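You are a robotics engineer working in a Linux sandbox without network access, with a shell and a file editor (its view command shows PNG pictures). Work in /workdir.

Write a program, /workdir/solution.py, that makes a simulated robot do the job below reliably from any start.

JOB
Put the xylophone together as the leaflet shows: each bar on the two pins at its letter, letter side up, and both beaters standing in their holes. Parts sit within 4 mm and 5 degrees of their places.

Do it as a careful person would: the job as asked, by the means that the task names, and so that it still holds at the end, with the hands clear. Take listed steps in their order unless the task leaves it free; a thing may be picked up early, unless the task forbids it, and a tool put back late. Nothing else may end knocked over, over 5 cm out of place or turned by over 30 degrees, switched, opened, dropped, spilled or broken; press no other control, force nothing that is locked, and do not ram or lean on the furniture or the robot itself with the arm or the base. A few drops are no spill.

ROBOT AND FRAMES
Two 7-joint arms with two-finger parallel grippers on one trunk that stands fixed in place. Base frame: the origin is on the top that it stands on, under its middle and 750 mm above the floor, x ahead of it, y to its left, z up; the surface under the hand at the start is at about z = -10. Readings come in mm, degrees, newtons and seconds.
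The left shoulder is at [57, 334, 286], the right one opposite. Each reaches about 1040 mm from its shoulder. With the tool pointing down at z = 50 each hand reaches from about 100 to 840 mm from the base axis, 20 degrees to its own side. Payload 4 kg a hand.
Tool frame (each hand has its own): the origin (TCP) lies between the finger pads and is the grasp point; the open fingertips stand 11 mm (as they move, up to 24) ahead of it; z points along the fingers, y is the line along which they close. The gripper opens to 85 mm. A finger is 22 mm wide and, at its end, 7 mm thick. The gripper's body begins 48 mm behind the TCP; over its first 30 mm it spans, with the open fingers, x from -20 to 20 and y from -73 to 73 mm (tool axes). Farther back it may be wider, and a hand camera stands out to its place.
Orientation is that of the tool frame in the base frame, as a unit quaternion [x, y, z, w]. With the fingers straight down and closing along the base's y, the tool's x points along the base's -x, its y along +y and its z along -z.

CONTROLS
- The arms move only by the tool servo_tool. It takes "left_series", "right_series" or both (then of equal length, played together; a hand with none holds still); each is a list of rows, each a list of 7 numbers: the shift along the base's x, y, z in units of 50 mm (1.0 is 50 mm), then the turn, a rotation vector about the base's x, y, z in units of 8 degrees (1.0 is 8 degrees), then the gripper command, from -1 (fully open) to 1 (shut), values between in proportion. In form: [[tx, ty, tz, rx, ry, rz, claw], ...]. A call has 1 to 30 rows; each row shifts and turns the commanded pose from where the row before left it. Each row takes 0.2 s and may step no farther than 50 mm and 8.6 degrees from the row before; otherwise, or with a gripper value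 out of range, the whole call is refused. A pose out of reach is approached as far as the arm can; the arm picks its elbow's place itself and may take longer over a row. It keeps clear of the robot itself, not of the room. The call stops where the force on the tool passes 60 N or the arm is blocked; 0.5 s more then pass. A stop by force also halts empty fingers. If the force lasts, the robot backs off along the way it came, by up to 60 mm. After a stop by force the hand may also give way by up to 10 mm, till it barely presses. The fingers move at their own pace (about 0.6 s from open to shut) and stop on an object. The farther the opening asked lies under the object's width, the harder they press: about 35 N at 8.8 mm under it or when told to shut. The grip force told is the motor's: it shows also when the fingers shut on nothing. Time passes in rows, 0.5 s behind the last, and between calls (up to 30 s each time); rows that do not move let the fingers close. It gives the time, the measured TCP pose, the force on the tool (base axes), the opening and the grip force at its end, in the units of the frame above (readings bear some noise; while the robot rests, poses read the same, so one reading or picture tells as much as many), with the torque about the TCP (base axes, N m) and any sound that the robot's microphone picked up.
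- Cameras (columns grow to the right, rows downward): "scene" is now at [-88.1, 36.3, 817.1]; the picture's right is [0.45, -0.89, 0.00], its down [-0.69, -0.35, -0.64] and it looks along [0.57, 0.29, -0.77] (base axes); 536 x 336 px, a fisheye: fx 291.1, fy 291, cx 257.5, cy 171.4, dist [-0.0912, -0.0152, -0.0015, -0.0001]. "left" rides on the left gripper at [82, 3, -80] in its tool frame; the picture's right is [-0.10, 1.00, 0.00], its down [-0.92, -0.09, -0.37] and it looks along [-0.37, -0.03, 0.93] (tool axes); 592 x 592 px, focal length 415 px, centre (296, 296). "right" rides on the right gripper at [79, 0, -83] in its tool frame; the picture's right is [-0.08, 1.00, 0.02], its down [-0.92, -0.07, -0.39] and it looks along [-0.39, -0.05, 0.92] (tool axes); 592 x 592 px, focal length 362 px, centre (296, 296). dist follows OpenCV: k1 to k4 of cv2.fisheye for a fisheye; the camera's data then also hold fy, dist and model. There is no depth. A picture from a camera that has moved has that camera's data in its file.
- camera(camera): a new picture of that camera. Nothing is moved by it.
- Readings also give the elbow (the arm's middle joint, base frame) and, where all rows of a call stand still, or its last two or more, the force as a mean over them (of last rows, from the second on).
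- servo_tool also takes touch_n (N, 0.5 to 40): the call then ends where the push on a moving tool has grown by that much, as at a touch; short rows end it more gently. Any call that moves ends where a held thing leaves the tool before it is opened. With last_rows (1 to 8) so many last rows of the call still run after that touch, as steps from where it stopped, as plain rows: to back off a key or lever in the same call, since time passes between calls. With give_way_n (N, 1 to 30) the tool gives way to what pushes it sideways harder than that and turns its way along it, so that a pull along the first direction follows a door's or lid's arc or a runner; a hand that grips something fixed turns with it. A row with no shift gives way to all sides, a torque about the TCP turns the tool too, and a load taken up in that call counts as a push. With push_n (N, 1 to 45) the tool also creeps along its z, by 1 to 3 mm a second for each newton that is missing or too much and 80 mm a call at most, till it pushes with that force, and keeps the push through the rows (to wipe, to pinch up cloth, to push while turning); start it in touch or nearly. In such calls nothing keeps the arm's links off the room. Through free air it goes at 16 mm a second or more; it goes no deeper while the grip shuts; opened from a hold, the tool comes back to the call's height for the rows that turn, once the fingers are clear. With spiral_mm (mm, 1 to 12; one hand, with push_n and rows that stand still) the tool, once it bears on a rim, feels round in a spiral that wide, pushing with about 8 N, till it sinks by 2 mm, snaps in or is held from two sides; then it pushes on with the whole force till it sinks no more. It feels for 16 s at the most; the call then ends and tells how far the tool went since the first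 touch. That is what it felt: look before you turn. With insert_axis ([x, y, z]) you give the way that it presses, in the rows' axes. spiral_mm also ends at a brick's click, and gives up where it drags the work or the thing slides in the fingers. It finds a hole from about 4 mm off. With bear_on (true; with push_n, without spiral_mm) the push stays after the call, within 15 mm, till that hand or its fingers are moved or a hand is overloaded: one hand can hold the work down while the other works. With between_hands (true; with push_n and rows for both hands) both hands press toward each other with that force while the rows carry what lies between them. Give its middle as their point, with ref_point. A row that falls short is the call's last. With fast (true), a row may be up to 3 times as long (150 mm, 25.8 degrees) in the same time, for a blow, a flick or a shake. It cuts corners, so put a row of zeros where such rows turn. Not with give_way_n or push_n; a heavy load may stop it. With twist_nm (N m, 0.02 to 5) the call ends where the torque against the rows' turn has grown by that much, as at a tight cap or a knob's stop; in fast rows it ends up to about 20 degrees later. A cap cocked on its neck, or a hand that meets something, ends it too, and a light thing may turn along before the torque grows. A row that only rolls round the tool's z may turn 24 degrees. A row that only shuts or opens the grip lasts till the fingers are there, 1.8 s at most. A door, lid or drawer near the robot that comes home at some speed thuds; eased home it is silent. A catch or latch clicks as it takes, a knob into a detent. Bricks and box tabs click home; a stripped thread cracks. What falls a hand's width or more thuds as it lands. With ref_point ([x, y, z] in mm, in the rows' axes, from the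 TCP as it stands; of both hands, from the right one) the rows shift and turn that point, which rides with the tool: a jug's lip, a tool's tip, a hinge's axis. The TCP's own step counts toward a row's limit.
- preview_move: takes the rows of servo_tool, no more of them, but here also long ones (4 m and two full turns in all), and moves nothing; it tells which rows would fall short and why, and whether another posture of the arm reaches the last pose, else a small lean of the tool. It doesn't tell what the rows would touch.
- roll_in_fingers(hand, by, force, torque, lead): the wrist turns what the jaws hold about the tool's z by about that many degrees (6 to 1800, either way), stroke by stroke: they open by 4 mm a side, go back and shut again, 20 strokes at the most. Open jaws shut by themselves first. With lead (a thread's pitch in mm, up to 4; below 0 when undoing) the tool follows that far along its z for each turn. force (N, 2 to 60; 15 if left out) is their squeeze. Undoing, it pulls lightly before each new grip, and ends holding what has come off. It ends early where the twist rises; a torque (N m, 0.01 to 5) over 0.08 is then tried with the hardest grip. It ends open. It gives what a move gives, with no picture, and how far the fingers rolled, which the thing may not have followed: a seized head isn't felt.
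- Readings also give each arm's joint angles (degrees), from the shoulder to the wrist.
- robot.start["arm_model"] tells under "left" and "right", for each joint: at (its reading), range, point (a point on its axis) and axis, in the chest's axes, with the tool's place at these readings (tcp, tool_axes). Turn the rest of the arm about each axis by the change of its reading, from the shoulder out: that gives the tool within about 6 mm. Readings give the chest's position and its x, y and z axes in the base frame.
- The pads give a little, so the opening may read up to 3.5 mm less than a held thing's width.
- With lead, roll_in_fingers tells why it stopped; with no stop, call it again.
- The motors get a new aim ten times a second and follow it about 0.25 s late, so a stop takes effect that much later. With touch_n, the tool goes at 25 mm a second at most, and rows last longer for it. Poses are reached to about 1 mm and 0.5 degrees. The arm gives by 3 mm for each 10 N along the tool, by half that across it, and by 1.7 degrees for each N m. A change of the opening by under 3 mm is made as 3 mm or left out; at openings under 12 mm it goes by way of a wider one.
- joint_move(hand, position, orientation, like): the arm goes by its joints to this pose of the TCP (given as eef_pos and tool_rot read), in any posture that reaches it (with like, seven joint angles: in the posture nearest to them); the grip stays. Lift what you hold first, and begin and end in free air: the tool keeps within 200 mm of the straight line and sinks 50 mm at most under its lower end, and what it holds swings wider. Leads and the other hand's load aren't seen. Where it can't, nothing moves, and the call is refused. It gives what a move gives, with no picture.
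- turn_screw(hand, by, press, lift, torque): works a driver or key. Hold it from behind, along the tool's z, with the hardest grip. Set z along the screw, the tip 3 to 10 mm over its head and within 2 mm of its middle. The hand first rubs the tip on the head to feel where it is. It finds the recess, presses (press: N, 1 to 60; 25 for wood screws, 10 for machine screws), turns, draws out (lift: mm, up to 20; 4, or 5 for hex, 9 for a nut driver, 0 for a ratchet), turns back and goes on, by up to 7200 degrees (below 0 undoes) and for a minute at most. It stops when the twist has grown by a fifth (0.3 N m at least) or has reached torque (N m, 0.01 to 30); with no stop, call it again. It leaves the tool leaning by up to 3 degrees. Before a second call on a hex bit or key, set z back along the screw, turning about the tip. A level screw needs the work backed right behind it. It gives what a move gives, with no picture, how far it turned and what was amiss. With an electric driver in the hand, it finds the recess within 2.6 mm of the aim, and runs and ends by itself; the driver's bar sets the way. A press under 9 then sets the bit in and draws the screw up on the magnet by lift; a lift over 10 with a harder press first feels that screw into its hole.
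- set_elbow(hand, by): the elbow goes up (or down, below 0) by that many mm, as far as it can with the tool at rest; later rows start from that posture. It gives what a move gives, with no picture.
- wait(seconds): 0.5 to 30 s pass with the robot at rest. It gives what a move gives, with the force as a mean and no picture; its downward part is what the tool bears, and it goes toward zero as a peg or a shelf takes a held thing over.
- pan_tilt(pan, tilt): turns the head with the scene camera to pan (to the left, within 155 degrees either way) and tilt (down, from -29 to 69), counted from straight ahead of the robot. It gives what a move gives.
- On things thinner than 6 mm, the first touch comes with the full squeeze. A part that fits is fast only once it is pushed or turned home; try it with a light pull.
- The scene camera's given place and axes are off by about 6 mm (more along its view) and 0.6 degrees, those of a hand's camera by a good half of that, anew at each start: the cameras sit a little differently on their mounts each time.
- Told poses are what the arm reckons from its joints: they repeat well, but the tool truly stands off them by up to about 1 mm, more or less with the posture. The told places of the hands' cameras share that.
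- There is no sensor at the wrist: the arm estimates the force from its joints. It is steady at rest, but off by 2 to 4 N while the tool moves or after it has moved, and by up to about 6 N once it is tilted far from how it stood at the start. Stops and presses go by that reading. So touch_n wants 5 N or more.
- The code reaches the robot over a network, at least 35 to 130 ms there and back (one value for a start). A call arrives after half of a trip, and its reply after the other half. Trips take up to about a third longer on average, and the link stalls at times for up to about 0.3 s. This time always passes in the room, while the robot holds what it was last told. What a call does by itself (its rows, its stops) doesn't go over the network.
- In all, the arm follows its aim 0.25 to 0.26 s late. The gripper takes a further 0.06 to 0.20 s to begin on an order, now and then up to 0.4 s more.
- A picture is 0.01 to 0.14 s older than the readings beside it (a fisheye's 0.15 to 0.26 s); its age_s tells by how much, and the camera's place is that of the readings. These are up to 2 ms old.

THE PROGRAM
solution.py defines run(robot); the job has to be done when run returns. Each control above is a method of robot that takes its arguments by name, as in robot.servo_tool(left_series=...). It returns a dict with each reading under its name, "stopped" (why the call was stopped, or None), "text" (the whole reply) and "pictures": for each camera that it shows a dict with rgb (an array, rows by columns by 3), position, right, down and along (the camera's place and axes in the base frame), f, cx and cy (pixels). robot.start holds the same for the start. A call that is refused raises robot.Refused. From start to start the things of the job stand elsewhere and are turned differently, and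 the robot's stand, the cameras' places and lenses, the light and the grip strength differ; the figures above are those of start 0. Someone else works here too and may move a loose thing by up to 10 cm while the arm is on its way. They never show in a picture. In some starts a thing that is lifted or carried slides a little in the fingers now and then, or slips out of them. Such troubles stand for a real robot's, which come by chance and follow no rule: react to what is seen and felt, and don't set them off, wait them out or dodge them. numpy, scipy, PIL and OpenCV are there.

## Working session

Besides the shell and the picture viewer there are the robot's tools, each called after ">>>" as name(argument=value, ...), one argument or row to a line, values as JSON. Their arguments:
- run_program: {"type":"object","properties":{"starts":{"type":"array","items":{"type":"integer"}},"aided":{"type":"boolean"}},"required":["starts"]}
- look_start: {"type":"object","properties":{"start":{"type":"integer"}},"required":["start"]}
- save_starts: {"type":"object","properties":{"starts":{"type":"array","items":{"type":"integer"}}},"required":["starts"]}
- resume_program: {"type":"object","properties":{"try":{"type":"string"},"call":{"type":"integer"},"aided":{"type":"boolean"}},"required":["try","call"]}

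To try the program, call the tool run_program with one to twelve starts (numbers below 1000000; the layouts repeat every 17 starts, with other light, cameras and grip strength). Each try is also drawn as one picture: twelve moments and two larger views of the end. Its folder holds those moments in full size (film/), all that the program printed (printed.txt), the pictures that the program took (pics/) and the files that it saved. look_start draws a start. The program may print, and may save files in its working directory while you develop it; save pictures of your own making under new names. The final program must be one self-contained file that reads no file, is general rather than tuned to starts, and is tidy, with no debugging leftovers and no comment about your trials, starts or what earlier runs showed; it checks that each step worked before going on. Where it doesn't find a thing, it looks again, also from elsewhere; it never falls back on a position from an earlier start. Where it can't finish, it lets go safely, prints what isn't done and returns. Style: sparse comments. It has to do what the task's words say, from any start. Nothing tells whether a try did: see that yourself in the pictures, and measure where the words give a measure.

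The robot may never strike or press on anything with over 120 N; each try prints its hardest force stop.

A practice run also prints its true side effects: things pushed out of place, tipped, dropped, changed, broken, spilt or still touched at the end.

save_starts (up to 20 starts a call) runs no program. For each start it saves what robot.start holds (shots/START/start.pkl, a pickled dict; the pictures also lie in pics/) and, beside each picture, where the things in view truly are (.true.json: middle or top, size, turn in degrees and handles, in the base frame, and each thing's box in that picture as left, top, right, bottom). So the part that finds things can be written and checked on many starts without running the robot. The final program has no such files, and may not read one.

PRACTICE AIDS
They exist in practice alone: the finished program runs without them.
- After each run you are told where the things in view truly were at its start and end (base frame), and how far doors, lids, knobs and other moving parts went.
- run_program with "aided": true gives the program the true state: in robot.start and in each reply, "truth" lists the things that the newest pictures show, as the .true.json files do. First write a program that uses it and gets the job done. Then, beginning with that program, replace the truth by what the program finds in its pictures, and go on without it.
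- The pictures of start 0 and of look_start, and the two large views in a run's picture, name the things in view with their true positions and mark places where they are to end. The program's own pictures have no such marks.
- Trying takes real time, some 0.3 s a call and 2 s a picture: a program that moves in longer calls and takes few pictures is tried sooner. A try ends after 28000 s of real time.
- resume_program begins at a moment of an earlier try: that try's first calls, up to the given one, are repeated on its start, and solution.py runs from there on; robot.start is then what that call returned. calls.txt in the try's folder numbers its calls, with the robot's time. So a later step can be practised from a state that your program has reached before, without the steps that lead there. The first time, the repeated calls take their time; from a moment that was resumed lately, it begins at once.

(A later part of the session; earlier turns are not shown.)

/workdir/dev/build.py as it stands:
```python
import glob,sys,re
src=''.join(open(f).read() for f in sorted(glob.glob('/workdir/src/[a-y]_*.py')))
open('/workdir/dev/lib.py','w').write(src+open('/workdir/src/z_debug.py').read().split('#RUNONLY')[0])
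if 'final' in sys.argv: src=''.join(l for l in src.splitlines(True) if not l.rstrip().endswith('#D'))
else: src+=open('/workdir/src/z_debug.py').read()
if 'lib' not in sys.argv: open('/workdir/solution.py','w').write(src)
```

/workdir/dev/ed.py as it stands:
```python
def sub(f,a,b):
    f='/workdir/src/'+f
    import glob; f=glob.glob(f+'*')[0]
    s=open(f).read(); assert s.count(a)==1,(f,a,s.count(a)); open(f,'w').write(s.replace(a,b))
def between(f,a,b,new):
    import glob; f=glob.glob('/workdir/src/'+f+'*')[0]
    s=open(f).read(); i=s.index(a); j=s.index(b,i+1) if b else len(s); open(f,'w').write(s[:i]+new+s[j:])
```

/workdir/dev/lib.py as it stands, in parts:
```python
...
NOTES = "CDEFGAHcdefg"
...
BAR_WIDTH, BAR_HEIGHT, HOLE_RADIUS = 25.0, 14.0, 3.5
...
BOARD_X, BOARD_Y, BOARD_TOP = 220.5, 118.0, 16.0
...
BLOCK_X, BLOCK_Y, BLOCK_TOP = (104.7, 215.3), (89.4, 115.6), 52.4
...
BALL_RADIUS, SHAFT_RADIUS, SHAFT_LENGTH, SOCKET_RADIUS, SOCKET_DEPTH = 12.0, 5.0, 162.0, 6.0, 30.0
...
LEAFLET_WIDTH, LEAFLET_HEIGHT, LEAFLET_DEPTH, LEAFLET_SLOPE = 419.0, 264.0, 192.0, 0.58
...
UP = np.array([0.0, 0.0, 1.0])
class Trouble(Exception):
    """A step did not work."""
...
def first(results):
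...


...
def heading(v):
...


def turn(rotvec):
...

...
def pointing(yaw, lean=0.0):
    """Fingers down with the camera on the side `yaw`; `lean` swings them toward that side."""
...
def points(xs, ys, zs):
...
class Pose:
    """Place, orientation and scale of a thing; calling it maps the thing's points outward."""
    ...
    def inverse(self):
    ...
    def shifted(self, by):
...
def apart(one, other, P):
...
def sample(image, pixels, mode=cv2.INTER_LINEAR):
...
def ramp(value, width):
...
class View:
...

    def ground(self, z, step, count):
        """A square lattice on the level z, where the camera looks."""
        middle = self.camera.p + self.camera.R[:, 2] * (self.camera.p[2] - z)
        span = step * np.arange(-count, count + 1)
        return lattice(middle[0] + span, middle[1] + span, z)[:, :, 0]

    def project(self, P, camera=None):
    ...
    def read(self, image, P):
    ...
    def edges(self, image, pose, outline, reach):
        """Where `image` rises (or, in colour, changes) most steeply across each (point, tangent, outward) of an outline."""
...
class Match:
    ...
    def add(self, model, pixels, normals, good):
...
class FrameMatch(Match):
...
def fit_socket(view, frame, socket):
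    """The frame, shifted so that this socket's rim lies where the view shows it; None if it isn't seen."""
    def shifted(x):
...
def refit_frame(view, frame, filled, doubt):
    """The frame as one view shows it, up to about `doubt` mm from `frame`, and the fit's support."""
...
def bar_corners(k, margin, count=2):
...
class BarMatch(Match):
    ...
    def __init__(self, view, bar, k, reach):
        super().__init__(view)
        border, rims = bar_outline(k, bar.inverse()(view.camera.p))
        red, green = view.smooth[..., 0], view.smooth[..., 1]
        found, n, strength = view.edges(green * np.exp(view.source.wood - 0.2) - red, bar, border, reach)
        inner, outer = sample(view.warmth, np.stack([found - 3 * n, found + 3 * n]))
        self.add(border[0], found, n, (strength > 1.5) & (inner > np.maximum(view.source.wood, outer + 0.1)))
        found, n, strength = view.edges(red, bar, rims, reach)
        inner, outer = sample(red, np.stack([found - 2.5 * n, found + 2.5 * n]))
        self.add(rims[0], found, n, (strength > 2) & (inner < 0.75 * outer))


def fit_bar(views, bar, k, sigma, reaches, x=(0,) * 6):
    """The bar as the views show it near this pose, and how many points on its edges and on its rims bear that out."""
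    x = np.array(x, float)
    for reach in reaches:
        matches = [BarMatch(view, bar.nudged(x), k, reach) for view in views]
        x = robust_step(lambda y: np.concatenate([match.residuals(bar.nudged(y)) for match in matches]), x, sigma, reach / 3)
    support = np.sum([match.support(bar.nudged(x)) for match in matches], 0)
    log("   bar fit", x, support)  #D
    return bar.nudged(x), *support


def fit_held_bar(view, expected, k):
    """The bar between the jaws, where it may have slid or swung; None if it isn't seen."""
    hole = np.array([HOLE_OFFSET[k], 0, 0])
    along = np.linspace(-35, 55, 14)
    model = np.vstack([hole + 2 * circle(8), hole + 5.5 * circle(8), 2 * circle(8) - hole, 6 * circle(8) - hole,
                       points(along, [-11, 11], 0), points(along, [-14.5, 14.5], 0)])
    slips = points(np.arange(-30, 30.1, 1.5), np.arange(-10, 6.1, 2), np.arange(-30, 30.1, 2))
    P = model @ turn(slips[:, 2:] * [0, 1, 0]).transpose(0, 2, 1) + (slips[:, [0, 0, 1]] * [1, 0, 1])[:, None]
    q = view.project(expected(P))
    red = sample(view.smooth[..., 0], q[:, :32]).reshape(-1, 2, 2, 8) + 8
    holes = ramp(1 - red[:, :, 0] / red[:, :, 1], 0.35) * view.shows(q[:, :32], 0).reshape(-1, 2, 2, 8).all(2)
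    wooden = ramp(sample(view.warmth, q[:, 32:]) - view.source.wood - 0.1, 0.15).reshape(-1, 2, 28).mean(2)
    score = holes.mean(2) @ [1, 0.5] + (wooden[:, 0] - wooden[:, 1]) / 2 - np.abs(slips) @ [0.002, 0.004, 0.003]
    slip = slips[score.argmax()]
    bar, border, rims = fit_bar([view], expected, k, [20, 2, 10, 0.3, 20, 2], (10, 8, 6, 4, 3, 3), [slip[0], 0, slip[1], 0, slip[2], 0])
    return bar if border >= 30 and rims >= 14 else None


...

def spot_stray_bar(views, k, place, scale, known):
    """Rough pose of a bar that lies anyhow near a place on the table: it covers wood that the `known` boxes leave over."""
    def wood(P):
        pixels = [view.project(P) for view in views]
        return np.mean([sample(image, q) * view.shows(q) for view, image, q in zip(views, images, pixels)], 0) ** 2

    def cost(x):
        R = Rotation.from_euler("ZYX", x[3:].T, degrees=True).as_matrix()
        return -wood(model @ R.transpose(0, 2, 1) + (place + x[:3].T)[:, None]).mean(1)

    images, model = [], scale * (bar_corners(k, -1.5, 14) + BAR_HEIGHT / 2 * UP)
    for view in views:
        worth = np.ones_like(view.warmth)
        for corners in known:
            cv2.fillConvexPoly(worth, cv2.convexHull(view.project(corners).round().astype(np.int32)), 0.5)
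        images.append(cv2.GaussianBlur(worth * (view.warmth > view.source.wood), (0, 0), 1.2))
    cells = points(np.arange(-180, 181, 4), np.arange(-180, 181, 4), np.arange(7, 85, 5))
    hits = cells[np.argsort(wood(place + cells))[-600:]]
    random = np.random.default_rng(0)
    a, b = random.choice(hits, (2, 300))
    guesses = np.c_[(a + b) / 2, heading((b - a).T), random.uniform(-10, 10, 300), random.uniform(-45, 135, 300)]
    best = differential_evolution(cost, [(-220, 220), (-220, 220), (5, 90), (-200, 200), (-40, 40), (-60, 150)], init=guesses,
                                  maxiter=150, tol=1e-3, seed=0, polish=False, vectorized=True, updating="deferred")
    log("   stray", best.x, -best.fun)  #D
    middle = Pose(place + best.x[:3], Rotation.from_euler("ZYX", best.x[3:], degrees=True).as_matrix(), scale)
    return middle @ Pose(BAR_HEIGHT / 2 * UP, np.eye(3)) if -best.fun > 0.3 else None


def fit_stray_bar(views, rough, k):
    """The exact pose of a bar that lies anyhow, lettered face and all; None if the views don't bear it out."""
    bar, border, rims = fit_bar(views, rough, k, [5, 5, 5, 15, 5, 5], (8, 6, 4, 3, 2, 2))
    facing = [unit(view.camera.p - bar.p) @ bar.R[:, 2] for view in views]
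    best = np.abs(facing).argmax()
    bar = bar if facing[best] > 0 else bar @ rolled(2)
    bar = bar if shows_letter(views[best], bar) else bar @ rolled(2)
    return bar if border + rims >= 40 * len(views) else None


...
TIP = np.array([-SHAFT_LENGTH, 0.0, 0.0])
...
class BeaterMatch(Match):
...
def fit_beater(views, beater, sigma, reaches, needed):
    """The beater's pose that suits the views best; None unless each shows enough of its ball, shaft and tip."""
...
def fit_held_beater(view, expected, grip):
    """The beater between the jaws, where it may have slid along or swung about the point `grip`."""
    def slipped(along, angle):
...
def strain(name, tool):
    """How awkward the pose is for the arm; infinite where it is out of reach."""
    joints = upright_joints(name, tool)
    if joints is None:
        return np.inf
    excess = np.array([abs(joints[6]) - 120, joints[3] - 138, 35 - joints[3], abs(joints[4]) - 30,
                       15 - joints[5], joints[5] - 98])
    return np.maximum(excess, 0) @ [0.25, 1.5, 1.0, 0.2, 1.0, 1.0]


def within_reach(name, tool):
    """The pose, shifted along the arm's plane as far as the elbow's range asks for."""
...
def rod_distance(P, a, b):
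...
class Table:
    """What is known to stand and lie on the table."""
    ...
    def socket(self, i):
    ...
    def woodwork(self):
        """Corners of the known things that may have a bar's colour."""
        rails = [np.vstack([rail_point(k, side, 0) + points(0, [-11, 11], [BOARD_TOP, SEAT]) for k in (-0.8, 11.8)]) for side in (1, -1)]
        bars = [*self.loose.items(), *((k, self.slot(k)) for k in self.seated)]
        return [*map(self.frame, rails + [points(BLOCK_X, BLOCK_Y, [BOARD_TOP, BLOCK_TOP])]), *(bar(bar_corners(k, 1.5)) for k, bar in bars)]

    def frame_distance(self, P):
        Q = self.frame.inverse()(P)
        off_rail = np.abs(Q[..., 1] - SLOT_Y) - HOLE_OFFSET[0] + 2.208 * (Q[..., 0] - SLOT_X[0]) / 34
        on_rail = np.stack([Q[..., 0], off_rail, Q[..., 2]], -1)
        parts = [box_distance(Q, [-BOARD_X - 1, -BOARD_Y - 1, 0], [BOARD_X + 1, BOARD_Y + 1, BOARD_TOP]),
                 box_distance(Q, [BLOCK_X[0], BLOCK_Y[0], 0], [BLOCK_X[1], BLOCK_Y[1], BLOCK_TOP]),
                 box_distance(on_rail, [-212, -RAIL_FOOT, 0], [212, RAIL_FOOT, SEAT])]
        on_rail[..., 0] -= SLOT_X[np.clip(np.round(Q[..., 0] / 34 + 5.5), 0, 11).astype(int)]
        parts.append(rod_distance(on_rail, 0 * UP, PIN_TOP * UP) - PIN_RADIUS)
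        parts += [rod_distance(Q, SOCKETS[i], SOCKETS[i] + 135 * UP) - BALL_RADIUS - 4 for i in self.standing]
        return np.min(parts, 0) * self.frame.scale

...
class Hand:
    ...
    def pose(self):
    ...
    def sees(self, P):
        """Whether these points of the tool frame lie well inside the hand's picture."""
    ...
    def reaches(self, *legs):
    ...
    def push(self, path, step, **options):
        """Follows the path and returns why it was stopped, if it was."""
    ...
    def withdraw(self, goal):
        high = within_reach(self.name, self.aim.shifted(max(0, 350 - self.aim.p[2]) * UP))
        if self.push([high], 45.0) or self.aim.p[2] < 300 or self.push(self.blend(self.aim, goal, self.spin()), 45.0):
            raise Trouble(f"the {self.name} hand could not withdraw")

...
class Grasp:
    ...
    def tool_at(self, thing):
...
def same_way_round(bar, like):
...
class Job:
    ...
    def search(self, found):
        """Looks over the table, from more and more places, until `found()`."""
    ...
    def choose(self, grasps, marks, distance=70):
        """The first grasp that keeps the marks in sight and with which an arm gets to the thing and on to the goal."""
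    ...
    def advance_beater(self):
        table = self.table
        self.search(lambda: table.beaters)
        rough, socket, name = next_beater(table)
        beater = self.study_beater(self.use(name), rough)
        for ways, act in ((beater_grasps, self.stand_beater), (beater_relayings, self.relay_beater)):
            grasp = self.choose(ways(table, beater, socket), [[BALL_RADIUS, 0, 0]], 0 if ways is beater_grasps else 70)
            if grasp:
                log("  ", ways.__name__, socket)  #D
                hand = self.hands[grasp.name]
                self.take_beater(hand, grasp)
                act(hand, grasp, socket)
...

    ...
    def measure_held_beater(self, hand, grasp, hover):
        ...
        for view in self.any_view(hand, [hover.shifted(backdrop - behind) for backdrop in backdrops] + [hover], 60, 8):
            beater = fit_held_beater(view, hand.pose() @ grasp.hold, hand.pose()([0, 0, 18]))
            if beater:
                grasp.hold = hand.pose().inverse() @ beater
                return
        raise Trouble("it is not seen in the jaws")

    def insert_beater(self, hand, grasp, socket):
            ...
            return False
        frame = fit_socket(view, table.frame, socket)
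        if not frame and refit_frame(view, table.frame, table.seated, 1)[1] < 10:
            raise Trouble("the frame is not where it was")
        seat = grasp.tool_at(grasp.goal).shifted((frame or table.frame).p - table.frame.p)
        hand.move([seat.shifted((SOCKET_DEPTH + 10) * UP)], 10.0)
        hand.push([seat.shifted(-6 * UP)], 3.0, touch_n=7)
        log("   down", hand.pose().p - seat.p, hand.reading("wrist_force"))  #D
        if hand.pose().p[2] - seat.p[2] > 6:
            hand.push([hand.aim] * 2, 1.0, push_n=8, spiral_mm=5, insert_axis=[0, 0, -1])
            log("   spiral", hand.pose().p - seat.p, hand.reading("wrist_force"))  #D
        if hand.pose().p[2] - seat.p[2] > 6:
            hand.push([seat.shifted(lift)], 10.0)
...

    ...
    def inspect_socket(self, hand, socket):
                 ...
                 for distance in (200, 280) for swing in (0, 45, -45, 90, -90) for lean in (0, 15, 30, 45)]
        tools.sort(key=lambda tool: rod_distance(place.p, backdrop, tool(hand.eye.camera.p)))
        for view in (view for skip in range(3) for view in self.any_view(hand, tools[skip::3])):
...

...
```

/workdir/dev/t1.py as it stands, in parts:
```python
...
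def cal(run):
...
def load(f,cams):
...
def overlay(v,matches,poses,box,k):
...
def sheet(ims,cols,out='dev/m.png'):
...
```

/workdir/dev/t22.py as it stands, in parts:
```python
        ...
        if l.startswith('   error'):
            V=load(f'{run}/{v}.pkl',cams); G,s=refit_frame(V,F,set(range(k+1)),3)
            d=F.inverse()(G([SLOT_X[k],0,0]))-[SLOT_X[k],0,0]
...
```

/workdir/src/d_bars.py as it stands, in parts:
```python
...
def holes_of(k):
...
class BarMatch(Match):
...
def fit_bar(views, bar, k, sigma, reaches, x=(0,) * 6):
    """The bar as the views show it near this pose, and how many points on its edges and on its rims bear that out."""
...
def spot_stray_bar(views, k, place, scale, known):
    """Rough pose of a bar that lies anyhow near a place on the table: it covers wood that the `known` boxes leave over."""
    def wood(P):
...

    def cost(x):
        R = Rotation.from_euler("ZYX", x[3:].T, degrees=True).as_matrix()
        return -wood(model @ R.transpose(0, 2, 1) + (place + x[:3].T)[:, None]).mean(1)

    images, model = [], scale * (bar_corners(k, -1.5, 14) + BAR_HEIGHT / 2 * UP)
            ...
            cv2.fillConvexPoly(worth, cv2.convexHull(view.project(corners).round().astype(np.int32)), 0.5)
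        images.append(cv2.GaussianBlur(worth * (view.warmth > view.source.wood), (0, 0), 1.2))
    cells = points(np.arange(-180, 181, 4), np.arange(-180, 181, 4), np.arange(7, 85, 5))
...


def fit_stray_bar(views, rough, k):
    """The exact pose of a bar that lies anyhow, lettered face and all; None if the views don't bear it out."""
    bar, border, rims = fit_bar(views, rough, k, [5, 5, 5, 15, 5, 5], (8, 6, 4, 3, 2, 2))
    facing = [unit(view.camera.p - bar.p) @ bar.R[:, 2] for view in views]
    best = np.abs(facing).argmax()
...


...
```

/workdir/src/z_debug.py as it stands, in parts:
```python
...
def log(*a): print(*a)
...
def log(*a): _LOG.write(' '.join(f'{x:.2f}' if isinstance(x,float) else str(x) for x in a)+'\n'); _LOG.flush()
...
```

```bash
cd /workdir && cat > /tmp/e.py <<'EOF'
import sys; sys.path.insert(0,'dev')
from ed import *
sub('d_','''        return -wood(model @ R.transpose(0, 2, 1) + (place + x[:3].T)[:, None]).mean(1)
''','''        P = model @ R.transpose(0, 2, 1) + x[:3].T[:, None]
        return -(wood(place + P) * (P[..., 2] > 0)).mean(1)
''')
sub('d_','''        images.append(cv2.GaussianBlur(worth * (view.warmth > view.source.wood), (0, 0), 1.2))''','''        wooden = cv2.morphologyEx((view.warmth > view.source.wood).astype(np.uint8), cv2.MORPH_CLOSE, np.ones((7, 7)))
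        images.append(cv2.GaussianBlur(worth * wooden, (0, 0), 1.2))''')
sub('d_','''    bar, border, rims = fit_bar(views, rough, k, [5, 5, 5, 15, 5, 5], (8, 6, 4, 3, 2, 2))
''','''    roll = heading(rough.R[2, [2, 1]]) / 90
    guesses = [rough @ Pose(-7 * UP, turn([90 * quarters, 0, 0])) @ Pose(7 * UP, np.eye(3)) for quarters in (0, -roll, 1 - roll)]
    bar, border, rims = max((fit_bar(views, guess, k, [5, 5, 5, 15, 5, 5], (8, 6, 4, 3, 2, 2)) for guess in guesses),
                            key=lambda fit: fit[1] + 2 * fit[2])
''')
EOF
python3 /tmp/e.py; python3 dev/build.py lib; cat > dev/t23.py <<'EOF'
import sys; sys.path.insert(0,'dev')
from t1 import *
msgs=[]; lib.log=lambda *a:msgs.append(a)
for run in sys.argv[1:]:
    F,cams,Lf=cal(run); L=open(run+'/log.txt').read().splitlines(); ends=[]; last=None
    for l in L:
        if l.startswith('  [v'): v=int(l[4:7])
        if 'STRAY' in l: ends.append(v+1)
    for e in ends:
        k,place,known=pickle.load(open(f'{run}/stray{e:03d}.pk','rb'))
        n=2 if os.path.exists(f'{run}/stray{e-2:03d}.pk') else 3
        V=[load(f'{run}/v{i:03d}.pkl',cams) for i in range(e-n,e)]; msgs.clear()
        r=spot_stray_bar(V,k,place,F.scale,known); b=r and fit_stray_bar(V,r,k)
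        if b and last and apart(same_way_round(b,last),last,holes_of(k))<2: continue
        last=b
        print(run[-6:],e,n,NOTES[k],'%.2f'%msgs[0][2],max([tuple(map(int,m[2])) for m in msgs[1:]]+[(0,0)],key=lambda s:s[0]+2*s[1]),*(b and (b(-7*UP).round(),Rotation.from_matrix(b.R).as_euler('ZYX',degrees=True).round()) or ['-']))
EOF
python3 dev/t23.py runs/020_*
```

```text
start5 26 3 C 0.95 (408, 78) [209. 198.  11.] [-16.   0.  90.]
start5 48 3 D 0.96 (394, 192) [ 217. -432.    7.] [ 7. -0.  1.]
start5 58 3 D 0.95 (369, 190) [ 218. -437.    7.] [-172.    0.   -1.]
start5 68 3 D 0.95 (401, 192) [ 219. -443.    7.] [ 8. -0. -0.]
start5 88 3 D 0.95 (395, 192) [ 220. -446.    7.] [ 8. -0.  1.]
start5 118 2 E 0.90 (51, 0) -
start5 135 2 E 0.97 (2, 19) -
start5 147 3 E 1.00 (0, 9) -
start5 153 3 E 1.00 (7, 12) -
start5 159 3 E 0.53 (105, 39) [ 519. -254.   57.] [106.  -1. -86.]
start5 188 3 G 0.96 (420, 192) [556. 139.   6.] [153.   0.  -1.]
start5 205 3 G 0.96 (420, 188) [471. 161.   5.] [153.   0.   0.]
start5 259 3 H 1.00 (39, 42) -
start5 267 2 H 1.00 (2, 6) -
start5 277 2 H 1.00 (24, 15) -
start5 287 2 H 0.99 (2, 0) -
start5 299 3 H 1.00 (25, 36) -
start5 307 2 H 1.00 (1, 9) -
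start5 331 3 d 0.47 (287, 76) [275. 303.  11.] [-170.   -0.   90.]
start5 350 3 d 0.85 (358, 186) [410. 128.  13.] [90. -6. -2.]
start5 359 3 d 0.82 (365, 190) [413. 133.  13.] [-88.   6.   4.]
start5 404 3 f 0.91 (387, 77) [177. 111.  11.] [-178.   -0.  -90.]
start5 502 3 G 0.98 (395, 192) [473. 166.  12.] [150.  -4.   4.]
start5 516 3 G 0.99 (413, 77) [470. 163.  11.] [-30.   0. -90.]
start5 527 3 G 0.97 (361, 192) [342. 162.  15.] [-180.    6.   -3.]
start5 563 3 d 1.00 (287, 96) [352. 162.  16.] [ 1. -6.  2.]
start5 591 3 d 1.00 (291, 95) [352. 165.  16.] [-2. -6.  3.]
start5 628 3 d 1.00 (294, 96) [353. 167.  15.] [174.   6.  -4.]
start6 26 3 C 0.86 (378, 181) [ 201. -540.    6.] [169.   0.   1.]
start6 35 3 C 0.92 (70, 0) -
start6 58 3 E 0.43 (226, 115) [273. 125.  26.] [176.   0.  90.]
start6 83 3 G 0.78 (339, 162) [212. 192.   6.] [ 176.   -0. -180.]
start6 139 2 H 1.00 (16, 12) -
start6 162 3 d 0.97 (420, 81) [475. 158.  11.] [96. -0. 90.]
start6 187 3 f 0.95 (419, 189) [373. 163.   6.] [83.  0. -1.]
start6 206 3 f 0.94 (413, 180) [386. 162.   6.] [-98.  -0.   3.]
start7 26 3 C 0.96 (417, 192) [312. 585.   7.] [25. -0. -1.]
start7 45 3 C 0.96 (416, 187) [310. 590.   7.] [-155.    0.   -0.]
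start7 55 3 C 0.96 (420, 192) [309. 592.   7.] [-154.    0.   -1.]
start7 65 3 C 0.96 (413, 190) [311. 589.   7.] [-153.    0.    1.]
start7 102 3 E 0.88 (370, 151) [ 236. -168.    7.] [ 20.  -0. 178.]
start7 174 3 G 0.94 (364, 163) [ 277. -199.    7.] [ 8. -0. -2.]
start7 187 3 G 0.94 (352, 162) [ 277. -196.    6.] [-171.    0.   -0.]
start7 220 3 H 1.00 (359, 88) [299. 584.   7.] [-153.   -0.    1.]
start7 238 3 H 1.00 (360, 96) [322. 596.   8.] [27. -0.  1.]
start7 247 3 H 1.00 (358, 96) [300. 584.   8.] [-153.    0.   -1.]
start7 256 3 H 1.00 (359, 0) [310. 590.   7.] [27. -0. -1.]
start7 265 3 H 1.00 (360, 96) [322. 596.   7.] [-153.    0.    0.]
start7 274 3 H 0.94 (404, 190) [303. 515.   7.] [ -5.  -0. 178.]
start7 312 3 f 1.00 (345, 95) [311. 515.   8.] [ 175.    0. -178.]
start7 322 3 f 1.00 (358, 95) [311. 519.   7.] [ 178.    0. -178.]
start7 344 3 f 0.99 (345, 96) [312. 530.   8.] [ 178.    0. -177.]
start7 390 3 C 0.96 (400, 191) [309. 598.   7.] [25. -0.  1.]
start7 463 3 H 0.46 (83, 42) [542. -84.  68.] [87. -6. -5.]
start7 472 3 H 0.48 (145, 5) [561. -82.  56.] [-90.   5.  78.]
```

```bash
cd /workdir && R=runs/020_start5; grep -B7 -m1 "not seen in the jaws" $R/log.txt | cut -c1-140;  grep -A12 "v433" $R/log.txt | cut -c1-140; grep -A4 "v453" $R/log.txt | cut -c1-140; for r in runs/019_start1[03] runs/020_start[57]; do echo $r $(sed -n '/BEATER UP/,$p' $r/log.txt | grep "  ball\|BEATER UP" | sed 's/ \+/ /g;s/ball//' ); done; grep -B9 -m1 "meet the robot's body; short by 82" runs/020_start6/log.txt | cut -c1-150; python3 dev/pm.py dev/m.png 4 480 $R/v038.pkl $R/v434.pkl $R/v453.pkl runs/020_start6/v257.pkl; python3 -c "
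import pickle
for i in (255,256,258):
    l=pickle.load(open('runs/020_start6/v%d.pkl'%i,'rb'))[2]; print(l['right_eef_pos'],l['right_tool_rot'],l['right_joint angles'],l['right_elbow'])"
```

```text
   sees D(0.3,moved 0.8) c(0.2,moved 0.8)
  [v037 right t=262]
   bar fit [ 0.06 -0.22  0.81 -0.01  0.44 -0.01] [89 32]
   gap 0.09 [0.8 1.  1.9] [  -8.1   35.2   13.9  138.1    2.8   24.9 -155.1]
   elbow [ 16.1  55.7 -64.3  94.7  33.2  67.7  97.1] [ 47.9  37.3  -4.7  95.9 -13.   61.  139.9]
  [v038 right t=283]
   bar fit [ 6.76 -0.63  9.79  0.   18.83  1.53] [38  6]
TROUBLE it is not seen in the jaws
  [v433 right t=2619]
   beater fit [ 1.19  0.65  1.87  0.   -0.3  -0.06] [36 43 15]
  [v434 right t=2621]
   beater fit [-0.68 -0.19 -0.59  0.   -0.   -0.  ] [28 42 12]
   socket [-0.73  0.67 -0.  ] [14]
TROUBLE the frame is not where it was
  [v435 scene t=2621]
  [v436 right t=2621]
  [v437 right t=2643]
   confirm [-0.1   0.34  0.01] -0.01 193
  [v438 right t=2648]
   sees 
   beater fit [ 0.78 -0.5  -5.36 -0.   -1.77 -0.24] [40 77 15]
  [v453 right t=2740]
   beater fit [ 1.48  0.67  1.41 -0.    2.34 -0.16] [37 50  0]
   beater fit [ 1.46  0.66 -1.27 -0.    6.06 -0.14] [37 52  0]
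   beater fit [ 1.29  0.67  4.07  0.   -1.51 -0.16] [37 53  0]
   beater fit [ 7.09  0.66  1.35 -0.    2.36 -0.16] [38 51  0]
runs/019_start10 BEATER UP 0 [10.68 3.02 0.03] [0.66 0.63 0.01] BEATER UP 1 [-0.26 0.88 0.02]
runs/019_start13 BEATER UP 0 [-0.04 -0.46 0.04] BEATER UP 1 [ 7.42 -3.17 0.01] [-3.14 12.69 0.03] [ 7.61 -2.2 0.01] [-4.69 2.75 0.03] [ 0.92 -3.67 0.02] BEATER UP 0 BEATER UP 1
runs/020_start5 BEATER UP 0 [ 2.09 -4.52 0.05] None None [ 2.77 -1.34 0.04] BEATER UP 1 [10.05 -9.21 0.01] None None [-0.98 2.11 0.04] BEATER UP 0 BEATER UP 1
runs/020_start7 BEATER UP 0 [0.72 0.09 0.04] BEATER UP 1 [-6.01 8.13 0.03] [ 0.76 -4.69 0.04] [ 0.76 -0.19 0.03] BEATER UP 0 BEATER UP 1
  [v254 right t=1418]
   beater fit [ 0.64 -0.52  1.2   0.   -0.63 -0.06] [36 79 15]
   gap -0.10 [1.6 0.4 0.9] [-31.6  43.   12.2 106.7 -39.2  45.8 -37.6]
  [v255 right t=1430]
   beater fit [ 0.69 -0.43 -3.28 -0.    2.56 -0.18] [37 41 15]
  [v256 right t=1432]
   beater fit [-0.23 -0.05 -0.09 -0.    0.    0.  ] [39 50  5]
   socket [ 0.13  0.45 -0.  ] [40]
   down [-0.73 -0.04  0.93] [ 1.  -2.4  0. ]
   preview 22 short: row 1 (row 1: the arm would meet the robot's body; short by 82.0 mm and 0.0 degrees; another posture 
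[258.7, 23.6, 198.5] [0.792, -0.21, 0.555, 0.145] [98.3, 49.0, 3.5, 95.7, 48.5, 90.4, -150.7] [19.0, -15.3, 561.1]
[186.7, 68.0, 196.8] [0.779, -0.205, 0.573, 0.152] [101.0, 56.1, -4.3, 81.8, 47.7, 104.4, -151.6] [-1.0, 13.2, 521.1]
[144.3, 92.0, 141.0] [0.78, -0.205, 0.571, 0.15] [101.8, 65.4, -9.9, 72.4, 48.2, 108.5, -155.6] [-13.0, 44.8, 462.1]
```

View /workdir/dev/m.png

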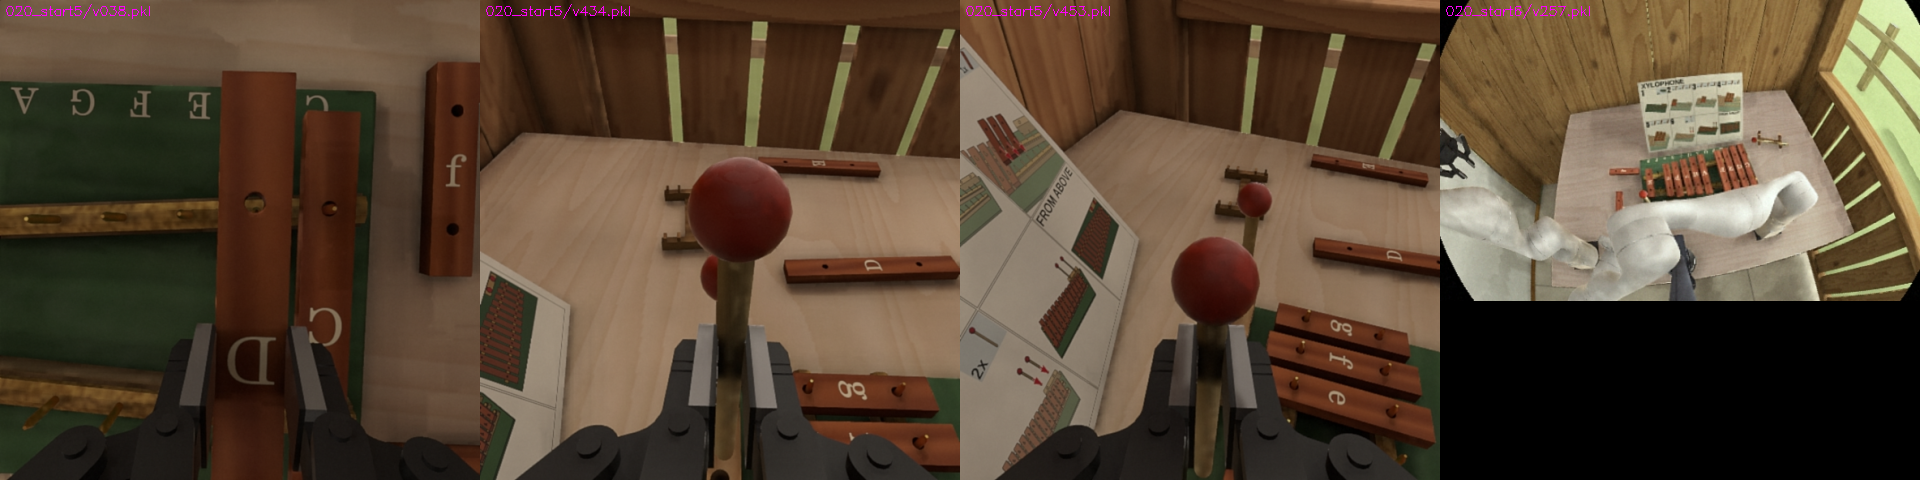

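```bash
cd /workdir && cat src/e_beaters.py | sed -n '1,52p;108,135p'; python3 - <<'EOF'
import json,glob
print(sorted(round(json.load(open(f))['f']) for f in glob.glob('/workdir/shots/*/pics/000_[lr]*t.json'))[::8])
EOF
grep -B2 "ball None" runs/020_start5/log.txt | cut -c1-100
```

```text
# ---------------------------------------------------------------- beaters
# A beater's own axes: origin in the middle of its ball, x from the tip to the ball.

TIP = np.array([-SHAFT_LENGTH, 0.0, 0.0])


def beater_pose(ball, axis, scale):
    across = unit(np.cross(UP, axis))
    return Pose(ball, np.c_[unit(axis), across, np.cross(unit(axis), across)], scale)


def ball_outline(middle, radius, eye, count):
    sight = unit(eye - middle)
    across = unit(np.cross(sight, [1, 0, 0]))
    sine = radius / np.linalg.norm(eye - middle)
    outward = circle(count)[:, :2] @ [across, np.cross(sight, across)] * np.sqrt(max(1 - sine ** 2, 0)) + sine * sight
    return np.stack([middle + radius * outward, np.cross(sight, outward), outward])


def shaft_outline(eye):
    sight = unit(eye * [0, 1, 1])
    sine = SHAFT_RADIUS / max(np.hypot(*eye[1:]), SHAFT_RADIUS)
    sides = [sine * sight + side * np.sqrt(1 - sine ** 2) * np.cross(sight, [1, 0, 0]) for side in (1, -1)]
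    return np.concatenate([segment(0.97 * TIP + SHAFT_RADIUS * out, 0.12 * TIP + SHAFT_RADIUS * out, out, 40) for out in sides], 1)


def tip_outline(eye):
    """The end of the shaft is bevelled; of the bevel's two rims, the one that stands out farther is seen."""
    _, tangent, outward = ball_outline(TIP, 0, eye, 48)
    radial = unit(outward * [0, 1, 1])
    end, shoulder_rim = TIP + 3.5 * radial, TIP + [2.5, 0, 0] + SHAFT_RADIUS * radial
    P = np.where(((end - shoulder_rim) * outward).sum(1, keepdims=True) > 0, end, shoulder_rim)
    return np.stack([P, tangent, outward])[:, outward[:, 0] < 0.6 * outward[:, 0].min()]


class BeaterMatch(Match):
    """Outlines of a beater's ball, shaft and tip found in a view near where they are expected."""

    def __init__(self, view, beater, reach):
        super().__init__(view)
        eye = beater.inverse()(view.camera.p)
        ball = ball_outline(0 * UP, BALL_RADIUS, eye, 40)
        found, n, strength = view.edges(view.rgb, beater, ball, reach)
        inner, outer = sample(view.redness, np.stack([0.8 * found + 0.2 * view.project(beater.p) - n, found + 3 * n]))
        self.add(ball[0], found, n, (strength > 2.5) & (inner > outer + 0.12))
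        own = np.median(view.read(view.tones, beater(np.linspace(0.2 * TIP, 0.95 * TIP, 30))), 0)
        for outline, faintest in ((shaft_outline(eye), 0.018), (tip_outline(eye), 0.06)):
            found, n, strength = view.edges(view.tones, beater, outline, reach)
            unlike = np.abs(sample(view.tones, found - 2.5 * n) - own)
            self.add(outline[0], found, n, (strength > faintest) & (unlike < [0.6, 0.7, 0.6]).all(1))


    fitted = first(fit_beater(views, guess, [10, 10, 10, 0.01, 6, 6], (10, 8, 6, 4, 3, 2, 2), (20, 50, 0)) for guess in guesses)
    return fitted and beater_pose(fitted.p, fitted.R[:, 0], fitted.scale)


def fit_held_beater(view, expected, grip):
    """The beater between the jaws, where it may have slid along or swung about the point `grip`."""
    def slipped(along, angle):
        R = turn(angle * expected.R[:, 1])
        return Pose(grip + R @ (expected([along, 0, 0]) - grip), R @ expected.R, expected.scale)

    slips = sorted(itertools.product(range(-24, 25, 6), range(-24, 25, 4)), key=np.linalg.norm)
    return first(fit_beater([view], slipped(*slip), [5, 0.7, 5, 0.01, 5, 0.7], (16, 10, 6, 4, 3), (18, 20, 8)) for slip in slips)


def fit_standing_ball(view, place):
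    """The standing beater whose ball the view shows near that of `place`, or None."""
    rim, shifts = ball_outline(0 * UP, BALL_RADIUS, place.inverse()(view.camera.p), 24)[0], points(*[np.arange(-20, 21, 2)] * 2, 0)
    inner, outer = (view.read(view.redness, place(size * rim) + shifts[:, None]) for size in (0.75, 1.2))
    score = ramp(inner - outer, 0.4).mean(1)
    guess = place.shifted(shifts[score.argmax()])
    return fit_beater([view], guess, [0.3, 6, 6, 0.01, 3, 3], (8, 6, 4, 3), (22, 0, 0)) if score.max() > 0.55 else None


def spot_rest(view, near, frame):
    """Pose of the beaters' rest, which is darker and browner than the table, or None if it isn't near that point."""
    own = np.vstack([points([-52, -48, 48, 52], np.linspace(-33, 33, 10), 12), points(np.linspace(-40, 40, 8), [-5, 5], 4)])
    around = np.vstack([points([-62, 62], np.linspace(-33, 33, 8), 7), points([-50, 50], [-42, 42], 7),
                        points([-37, 37], [-32, -24, -16, 16, 24, 32], 7), points([-24, -8, 8, 24], [-12, 12], 2)])
[362, 374, 382, 390, 399, 407, 417, 424, 434, 445]
  [v426 right t=2584]
   beater fit [-0.    0.13  1.04  0.   -1.04  1.32] [13 19  5]
   ball None
  [v427 right t=2586]
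   beater fit [-0.    0.33  0.9   0.    0.4  -1.  ] [13 30  7]
   ball None
--
   ball [ 2.09 -4.52  0.05]
  [v468 right t=2846]
   ball None
  [v469 right t=2848]
   ball None
--
   ball [10.05 -9.21  0.01]
  [v472 right t=2872]
   ball None
  [v473 right t=2873]
   ball None
```

```bash
cd /workdir && cat > /tmp/t.py <<'EOF'
import sys; sys.path.insert(0,'dev')
from t1 import *
run='runs/020_start5'; F,cams,Lf=cal(run); tb=Table(F,Lf); ims=[]
for i,s in ((426,1),(428,1),(468,0),(469,0),(470,0),(472,1)):
    v=load(f'{run}/v{i:03d}.pkl',cams); q=v.project(tb.socket(s).p)
    ims.append(overlay(v,[],[],(*(q-70),*(q+70)),2))
sheet(ims,6)
EOF
python3 /tmp/t.py
```

```text
(no output)
```

View /workdir/dev/m.png

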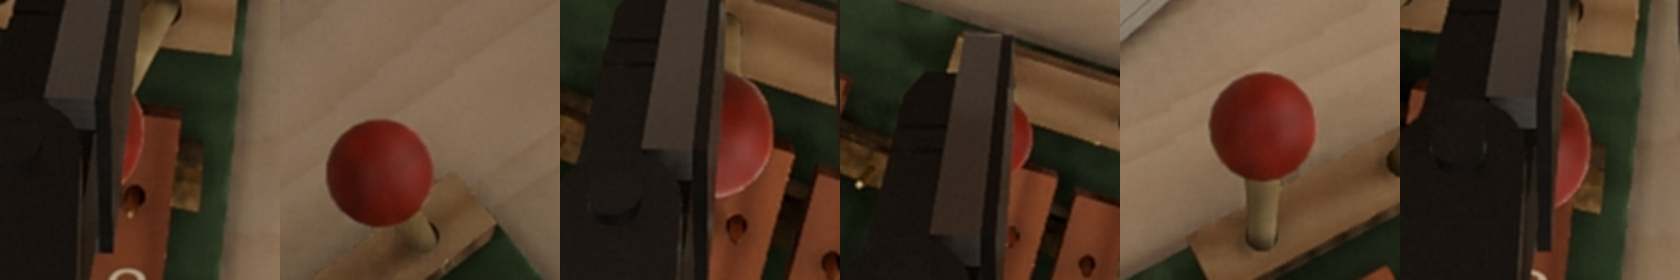

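```bash
cd /workdir && python3 dev/build.py lib && cp dev/lib.py dev/lib_old.py && cat > /tmp/e.py <<'EOF'
import sys; sys.path.insert(0,'dev')
from ed import *
# A: holes need not be dark
sub('b_','''    def ground(''','''    def wood_excess(self):
        """High on the bars, and near or below zero on all else, in shade or in light."""
        return self.smooth[..., 0] - self.smooth[..., 1] * np.exp(self.source.wood - 0.2)

    def ground(''')
between('d_','''        red, green = view.smooth[..., 0], view.smooth[..., 1]''','def fit_bar(','''        excess = view.wood_excess()
        found, n, strength = view.edges(-excess, bar, border, reach)
        inner, outer = sample(view.warmth, np.stack([found - 3 * n, found + 3 * n]))
        self.add(border[0], found, n, (strength > 1.5) & (inner > np.maximum(view.source.wood, outer + 0.1)))
        found, n, strength = view.edges(excess, bar, rims, reach)
        inner, outer = sample(excess, np.stack([found - 2.5 * n, found + 2.5 * n]))
        self.add(rims[0], found, n, (strength > 1) & (inner < 0.7 * outer) & view.wooden(found + 2.5 * n))


''')
sub('d_','''    red = sample(view.smooth[..., 0], q[:, :32]).reshape(-1, 2, 2, 8) + 8
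    holes = ramp(1 - red[:, :, 0] / red[:, :, 1], 0.35) *''','''    excess = np.maximum(sample(view.wood_excess(), q[:, :32]), 0).reshape(-1, 2, 2, 8) + 4
    holes = ramp(1 - excess[:, :, 0] / excess[:, :, 1], 0.35) *''')
# B
sub('i_','''        frame = fit_socket(view, table.frame, socket)
        if not frame and refit_frame(view, table.frame, table.seated, 1)[1] < 10:
            raise Trouble("the frame is not where it was")
        seat = grasp.tool_at(grasp.goal).shifted((frame or table.frame).p - table.frame.p)
''','''        frame = fit_socket(view, table.frame, socket) or table.frame
        seat = grasp.tool_at(grasp.goal).shifted(frame.p - table.frame.p)
''')
sub('i_','''        if hand.pose().p[2] - seat.p[2] > 6:
            hand.push([seat.shifted(lift)], 10.0)
            return False
        return True''','''        home = -3.5 < hand.pose().p[2] - seat.p[2] < 6
        if not home:
            hand.push([seat.shifted(lift)], 10.0)
        return home''')
sub('i_','''            beater = fit_held_beater(view, hand.pose() @ grasp.hold, hand.pose()([0, 0, 18]))
            if beater:
                grasp.hold = hand.pose().inverse() @ beater
                return
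        raise Trouble("it is not seen in the jaws")''','''            beater = fit_held_beater(view, hand.pose() @ grasp.hold, hand.pose()([0, 0, 18]))
            if not beater:
                raise Trouble("it is not seen in the jaws")
            grasp.hold = hand.pose().inverse() @ beater''')
sub('e_','''    return first(fit_beater([view], slipped(*slip), [5, 0.7, 5, 0.01, 5, 0.7], (16, 10, 6, 4, 3), (18, 20, 8)) for slip in slips)''',
'''    with_tip = first(fit_beater([view], slipped(*slip), [5, 0.7, 5, 0.01, 5, 0.7], (16, 10, 6, 4, 3), (18, 20, 8)) for slip in slips)
    return with_tip or fit_beater([view], expected, [5, 0.7, 1, 0.01, 0.1, 0.7], (16, 10, 6, 4, 3), (25, 20, 0))''')
sub('i_','''        for ways, act in ((beater_grasps, self.stand_beater), (beater_relayings, self.relay_beater)):
            grasp = self.choose(ways(table, beater, socket), [[BALL_RADIUS, 0, 0]], 0 if ways is beater_grasps else 70)
''','''        for ways, act, distance in ((beater_grasps, self.stand_beater, 0), (beater_relayings, self.relay_beater, 70)):
            grasps = ways(table, beater, socket)
            for grasp in grasps:
                grasp.cost += 0 if self.hands[grasp.name].sees(grasp.hold(TIP) + distance * UP) else 25
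            grasp = self.choose(grasps, [[BALL_RADIUS, 0, 0]], distance)
''')
# C
sub('f_','''    if joints is None:
        return np.inf''','''    if joints is None or joints[0] > 97:
        return np.inf''')
sub('f_','''15 - joints[5], joints[5] - 98])
    return np.maximum(excess, 0) @ [0.25, 1.5, 1.0, 0.2, 1.0, 1.0]''','''15 - joints[5], joints[5] - 98, joints[0] - 80])
    return np.maximum(excess, 0) @ [0.25, 1.5, 1.0, 0.2, 1.0, 1.0, 3.0]''')
sub('g_','''        high = within_reach(self.name, self.aim.shifted(max(0, 350 - self.aim.p[2]) * UP))
        if self.push([high], 45.0) or''','''        highs = [within_reach(self.name, self.aim.shifted([ahead, 0, max(0, 350 - self.aim.p[2])])) for ahead in (0, 80, 160)]
        high = first(high for high in highs if self.reaches([high])) or highs[0]
        if self.push([high], 45.0) or''')
# D
sub('d_','''        worth = np.ones_like(view.warmth)
        for corners in known:
            cv2.fillConvexPoly(worth, cv2.convexHull(view.project(corners).round().astype(np.int32)), 0.5)
        wooden = cv2.morphologyEx((view.warmth > view.source.wood).astype(np.uint8), cv2.MORPH_CLOSE, np.ones((7, 7)))
        images.append(cv2.GaussianBlur(worth * wooden, (0, 0), 1.2))
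''','')
sub('d_','''    images, model = [], scale * (bar_corners(k, -1.5, 14) + BAR_HEIGHT / 2 * UP)
    for view in views:
''','''    images, model = [spare_wood(view, known) for view in views], scale * (bar_corners(k, -1.5, 14) + BAR_HEIGHT / 2 * UP)
''')
sub('d_','''def spot_stray_bar(views, k, place, scale, known):
    """Rough pose of a bar that lies anyhow near a place on the table: it covers wood that the `known` boxes leave over."""''','''def spare_wood(view, known):
    """A map of the bars' colour; it counts half within the `known` boxes and where it runs out of the picture, as walls do."""
    spare = np.ones(view.warmth.shape, np.uint8)
    for corners in known:
        cv2.fillConvexPoly(spare, cv2.convexHull(view.project(corners).round().astype(np.int32)), 0)
    wooden = cv2.morphologyEx((view.warmth > view.source.wood).astype(np.uint8), cv2.MORPH_CLOSE, np.ones((7, 7)))
    labels = cv2.connectedComponents(wooden * spare)[1]
    spare[np.isin(labels, np.r_[labels[[0, -1]].ravel(), labels[:, [0, -1]].ravel()])] = 0
    return cv2.GaussianBlur(wooden * (1 + spare) / np.float32(2), (0, 0), 1.2)


def spot_stray_bar(views, k, place, scale, known):
    """Rough pose of a bar that lies anyhow near a place on the table: it covers spare wood in all views."""''')
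sub('d_','border + rims >= 40 * len(views)','border + rims >= 65 * len(views)')
between('f_','        return [*map(self.frame, rails','    def frame_distance','''        leaflet = self.leaflet(points([-LEAFLET_WIDTH / 2, LEAFLET_WIDTH / 2], [0, 200], 0)[:, [0, 1, 1]] * [1, LEAFLET_SLOPE, 1])
        block = points(BLOCK_X, BLOCK_Y, [BOARD_TOP, BLOCK_TOP])
        return [leaflet, *map(self.frame, rails + [block]), *(bar(bar_corners(k, 1.5)) for k, bar in bars)]

''')
sub('i_','''        tools.sort(key=lambda tool: rod_distance(place.p, backdrop, tool(hand.eye.camera.p)))''','''        tools.sort(key=lambda tool: rod_distance(place.p, backdrop, tool(hand.eye.camera.p)) + strain(hand.name, tool))''')
EOF
python3 /tmp/e.py; python3 dev/build.py lib; cat > dev/t24.py <<'EOF'
import sys; sys.path.insert(0,'dev')
from t1 import *
import lib_old,re
M=[]; lib.log=lib_old.log=lambda *a:M.append(a); D=[]
for run in sys.argv[1:]:
    F,cams,Lf=cal(run); L=open(run+'/log.txt').read().splitlines()
    for i,l in enumerate(L):
        if l.startswith('BAR'): k=NOTES.index(l[4])
        if l.startswith('BEATER'): k=None
        if l.startswith('   grasp'):
            m=re.search(r'hold \[(.*?)\] (\S+)',l); p=np.array(m[1].split(),float); lean=float(m[2])
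        if l.startswith('  [v'): v=l[3:7]
        if k is not None and (l.startswith('   error') or 'not seen in the jaws' in l):
            V=load(f'{run}/{v}.pkl',cams); E=V.tool@Pose(p,pointing(0,lean).T,F.scale); M.clear()
            a=lib_old.fit_held_bar(V,E,k); b=fit_held_bar(V,E,k)
            d=(a.inverse()(b(holes_of(k)))-holes_of(k)) if a and b else None
            if d is not None: D.append([*d.ravel(),*M[0][2],*M[1][2]])
            if d is None or np.abs(d[:,:2]).max()>.5: print(run,v,d is not None and d.ravel(),M[0][1:],M[1][1:])
D=np.array(D); print(len(D),D.mean(0),D.std(0),D.min(0)[-4:])
EOF
python3 dev/t24.py runs/018* runs/019* runs/020*; python3 dev/t23.py runs/020_* | grep " 2 \| -$\| 0\.[0-6]"
```

```text
start5 118 2 E 0.54 (252, 0) [ 253. -619.   12.] [-173.   -1.  -91.]
start5 147 3 E 0.25 (0, 0) -
start5 153 3 E 0.25 (0, 0) -
start5 159 3 E 0.53 (71, 31) -
start5 259 3 H 1.00 (43, 40) -
start5 267 2 H 0.25 (0, 0) -
start5 277 2 H 0.25 (0, 0) -
start5 287 2 H 0.25 (0, 0) -
start5 299 3 H 1.00 (20, 63) -
start5 307 2 H 0.55 (117, 32) [ 253. -664.   25.] [ -2. -11. -72.]
start5 331 3 d 0.46 (287, 1) [275. 303.  11.] [ 10.   0. -90.]
start5 404 3 f 0.64 (391, 63) [177. 111.  11.] [ 2.  0. 90.]
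start6 26 3 C 0.62 (379, 146) [ 201. -540.    6.] [169.   0.   1.]
start6 35 3 C 0.23 (0, 0) -
start6 58 3 E 0.43 (192, 37) [273. 127.  26.] [175.   0.  80.]
start6 139 2 H 0.40 (96, 37) [ 378. -650.   58.] [ 133.   46. -132.]
start7 102 3 E 0.63 (371, 155) [ 236. -168.    7.] [ 20.  -0. 178.]
start7 174 3 G 0.65 (365, 155) [ 277. -199.    6.] [ 8. -0. -2.]
start7 187 3 G 0.65 (354, 164) [ 277. -196.    6.] [ 9. -0.  0.]
start7 463 3 H 0.41 (136, 21) -
start7 472 3 H 0.50 (69, 37) -Traceback (most recent call last):
  File "/workdir/dev/t24.py", line 13, in <module>
    if k is not None and (l.startswith('   error') or 'not seen in the jaws' in l):
       ^
NameError: name 'k' is not defined
```

```bash
cd /workdir && cat > /tmp/e.py <<'EOF'
import sys; sys.path.insert(0,'dev')
from ed import *
sub('b_','''    def ground(''','''    def wood_light(self):
        """Lower in a bar's holes than on its face, whether they are dark or something shows through them."""
        return np.clip(5 * self.wood_excess(), 0.4 * self.smooth[..., 0], self.smooth[..., 0])

    def ground(''')
between('d_','''        excess = view.wood_excess()''','def fit_bar(','''        found, n, strength = view.edges(-view.wood_excess(), bar, border, reach)
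        inner, outer = sample(view.warmth, np.stack([found - 3 * n, found + 3 * n]))
        self.add(border[0], found, n, (strength > 1.5) & (inner > np.maximum(view.source.wood, outer + 0.1)))
        light = view.wood_light()
        found, n, strength = view.edges(light, bar, rims, reach)
        inner, outer = sample(light, np.stack([found - 2.5 * n, found + 2.5 * n]))
        self.add(rims[0], found, n, (strength > 2) & (inner < 0.75 * outer))


''')
sub('d_','''    excess = np.maximum(sample(view.wood_excess(), q[:, :32]), 0).reshape(-1, 2, 2, 8) + 4
    holes = ramp(1 - excess[:, :, 0] / excess[:, :, 1], 0.35) *''','''    light = sample(view.wood_light(), q[:, :32]).reshape(-1, 2, 2, 8) + 8
    holes = ramp(1 - light[:, :, 0] / light[:, :, 1], 0.35) *''')
EOF
python3 /tmp/e.py; python3 dev/build.py lib; sed -i 's/L=open(run+.\/log.txt.).read().splitlines()$/&; k=None/' dev/t24.py
python3 dev/t24.py runs/018* runs/019* runs/020*; python3 dev/t23.py runs/020_* | grep " 2 \| -$\| 0\.[0-5]"; R=runs/020_start5; python3 dev/pm.py dev/m.png 5 360 $R/v11[3-7].pkl $R/v25[4-8].pkl
```

```text
runs/019_start13 v036 [-0.73 -0.01 -2.29 -0.77 -0.03  0.33] (array([ 0.09,  0.28,  0.19, -0.01, 60.04, -0.09]), array([90, 64])) (array([-1.42,  0.25,  0.7 , -0.01, 58.53, -0.1 ]), array([92, 41]))
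runs/019_start13 v040 [-1.43 -0.19 -5.27 -1.71  0.18  2.06] (array([-0.53,  0.08,  1.16, -0.01, 58.02, -0.1 ]), array([71, 28])) (array([-3.52,  0.1 ,  2.63, -0.  , 53.6 ,  0.15]), array([62, 17]))
181 [ -0.01  -0.    -0.03  -0.01   0.     0.   103.41  60.48 103.41  60.01] [ 0.13  0.02  0.46  0.15  0.02  0.18 15.62  8.66 15.8   7.91] [55. 16. 55. 17.]
start5 118 2 E 0.54 (252, 117) [ 253. -619.   12.] [-173.   -0.  -91.]
start5 147 3 E 0.25 (0, 0) -
start5 153 3 E 0.25 (0, 0) -
start5 159 3 E 0.53 (103, 38) -
start5 259 3 H 1.00 (44, 41) -
start5 267 2 H 0.25 (0, 0) -
start5 277 2 H 0.25 (0, 0) -
start5 287 2 H 0.25 (0, 0) -
start5 299 3 H 1.00 (28, 80) -
start5 307 2 H 0.55 (99, 32) [ 258. -662.   26.] [ -2. -10.  94.]
start5 331 3 d 0.46 (287, 74) [275. 303.  11.] [ 10.   0. -90.]
start6 35 3 C 0.23 (0, 0) -
start6 58 3 E 0.43 (224, 114) [273. 125.  26.] [176.   0.  90.]
start6 139 2 H 0.40 (100, 32) [ 378. -650.   60.] [ 133.   46. -131.]
start7 463 3 H 0.41 (118, 31) -
start7 472 3 H 0.50 (71, 65) -
```

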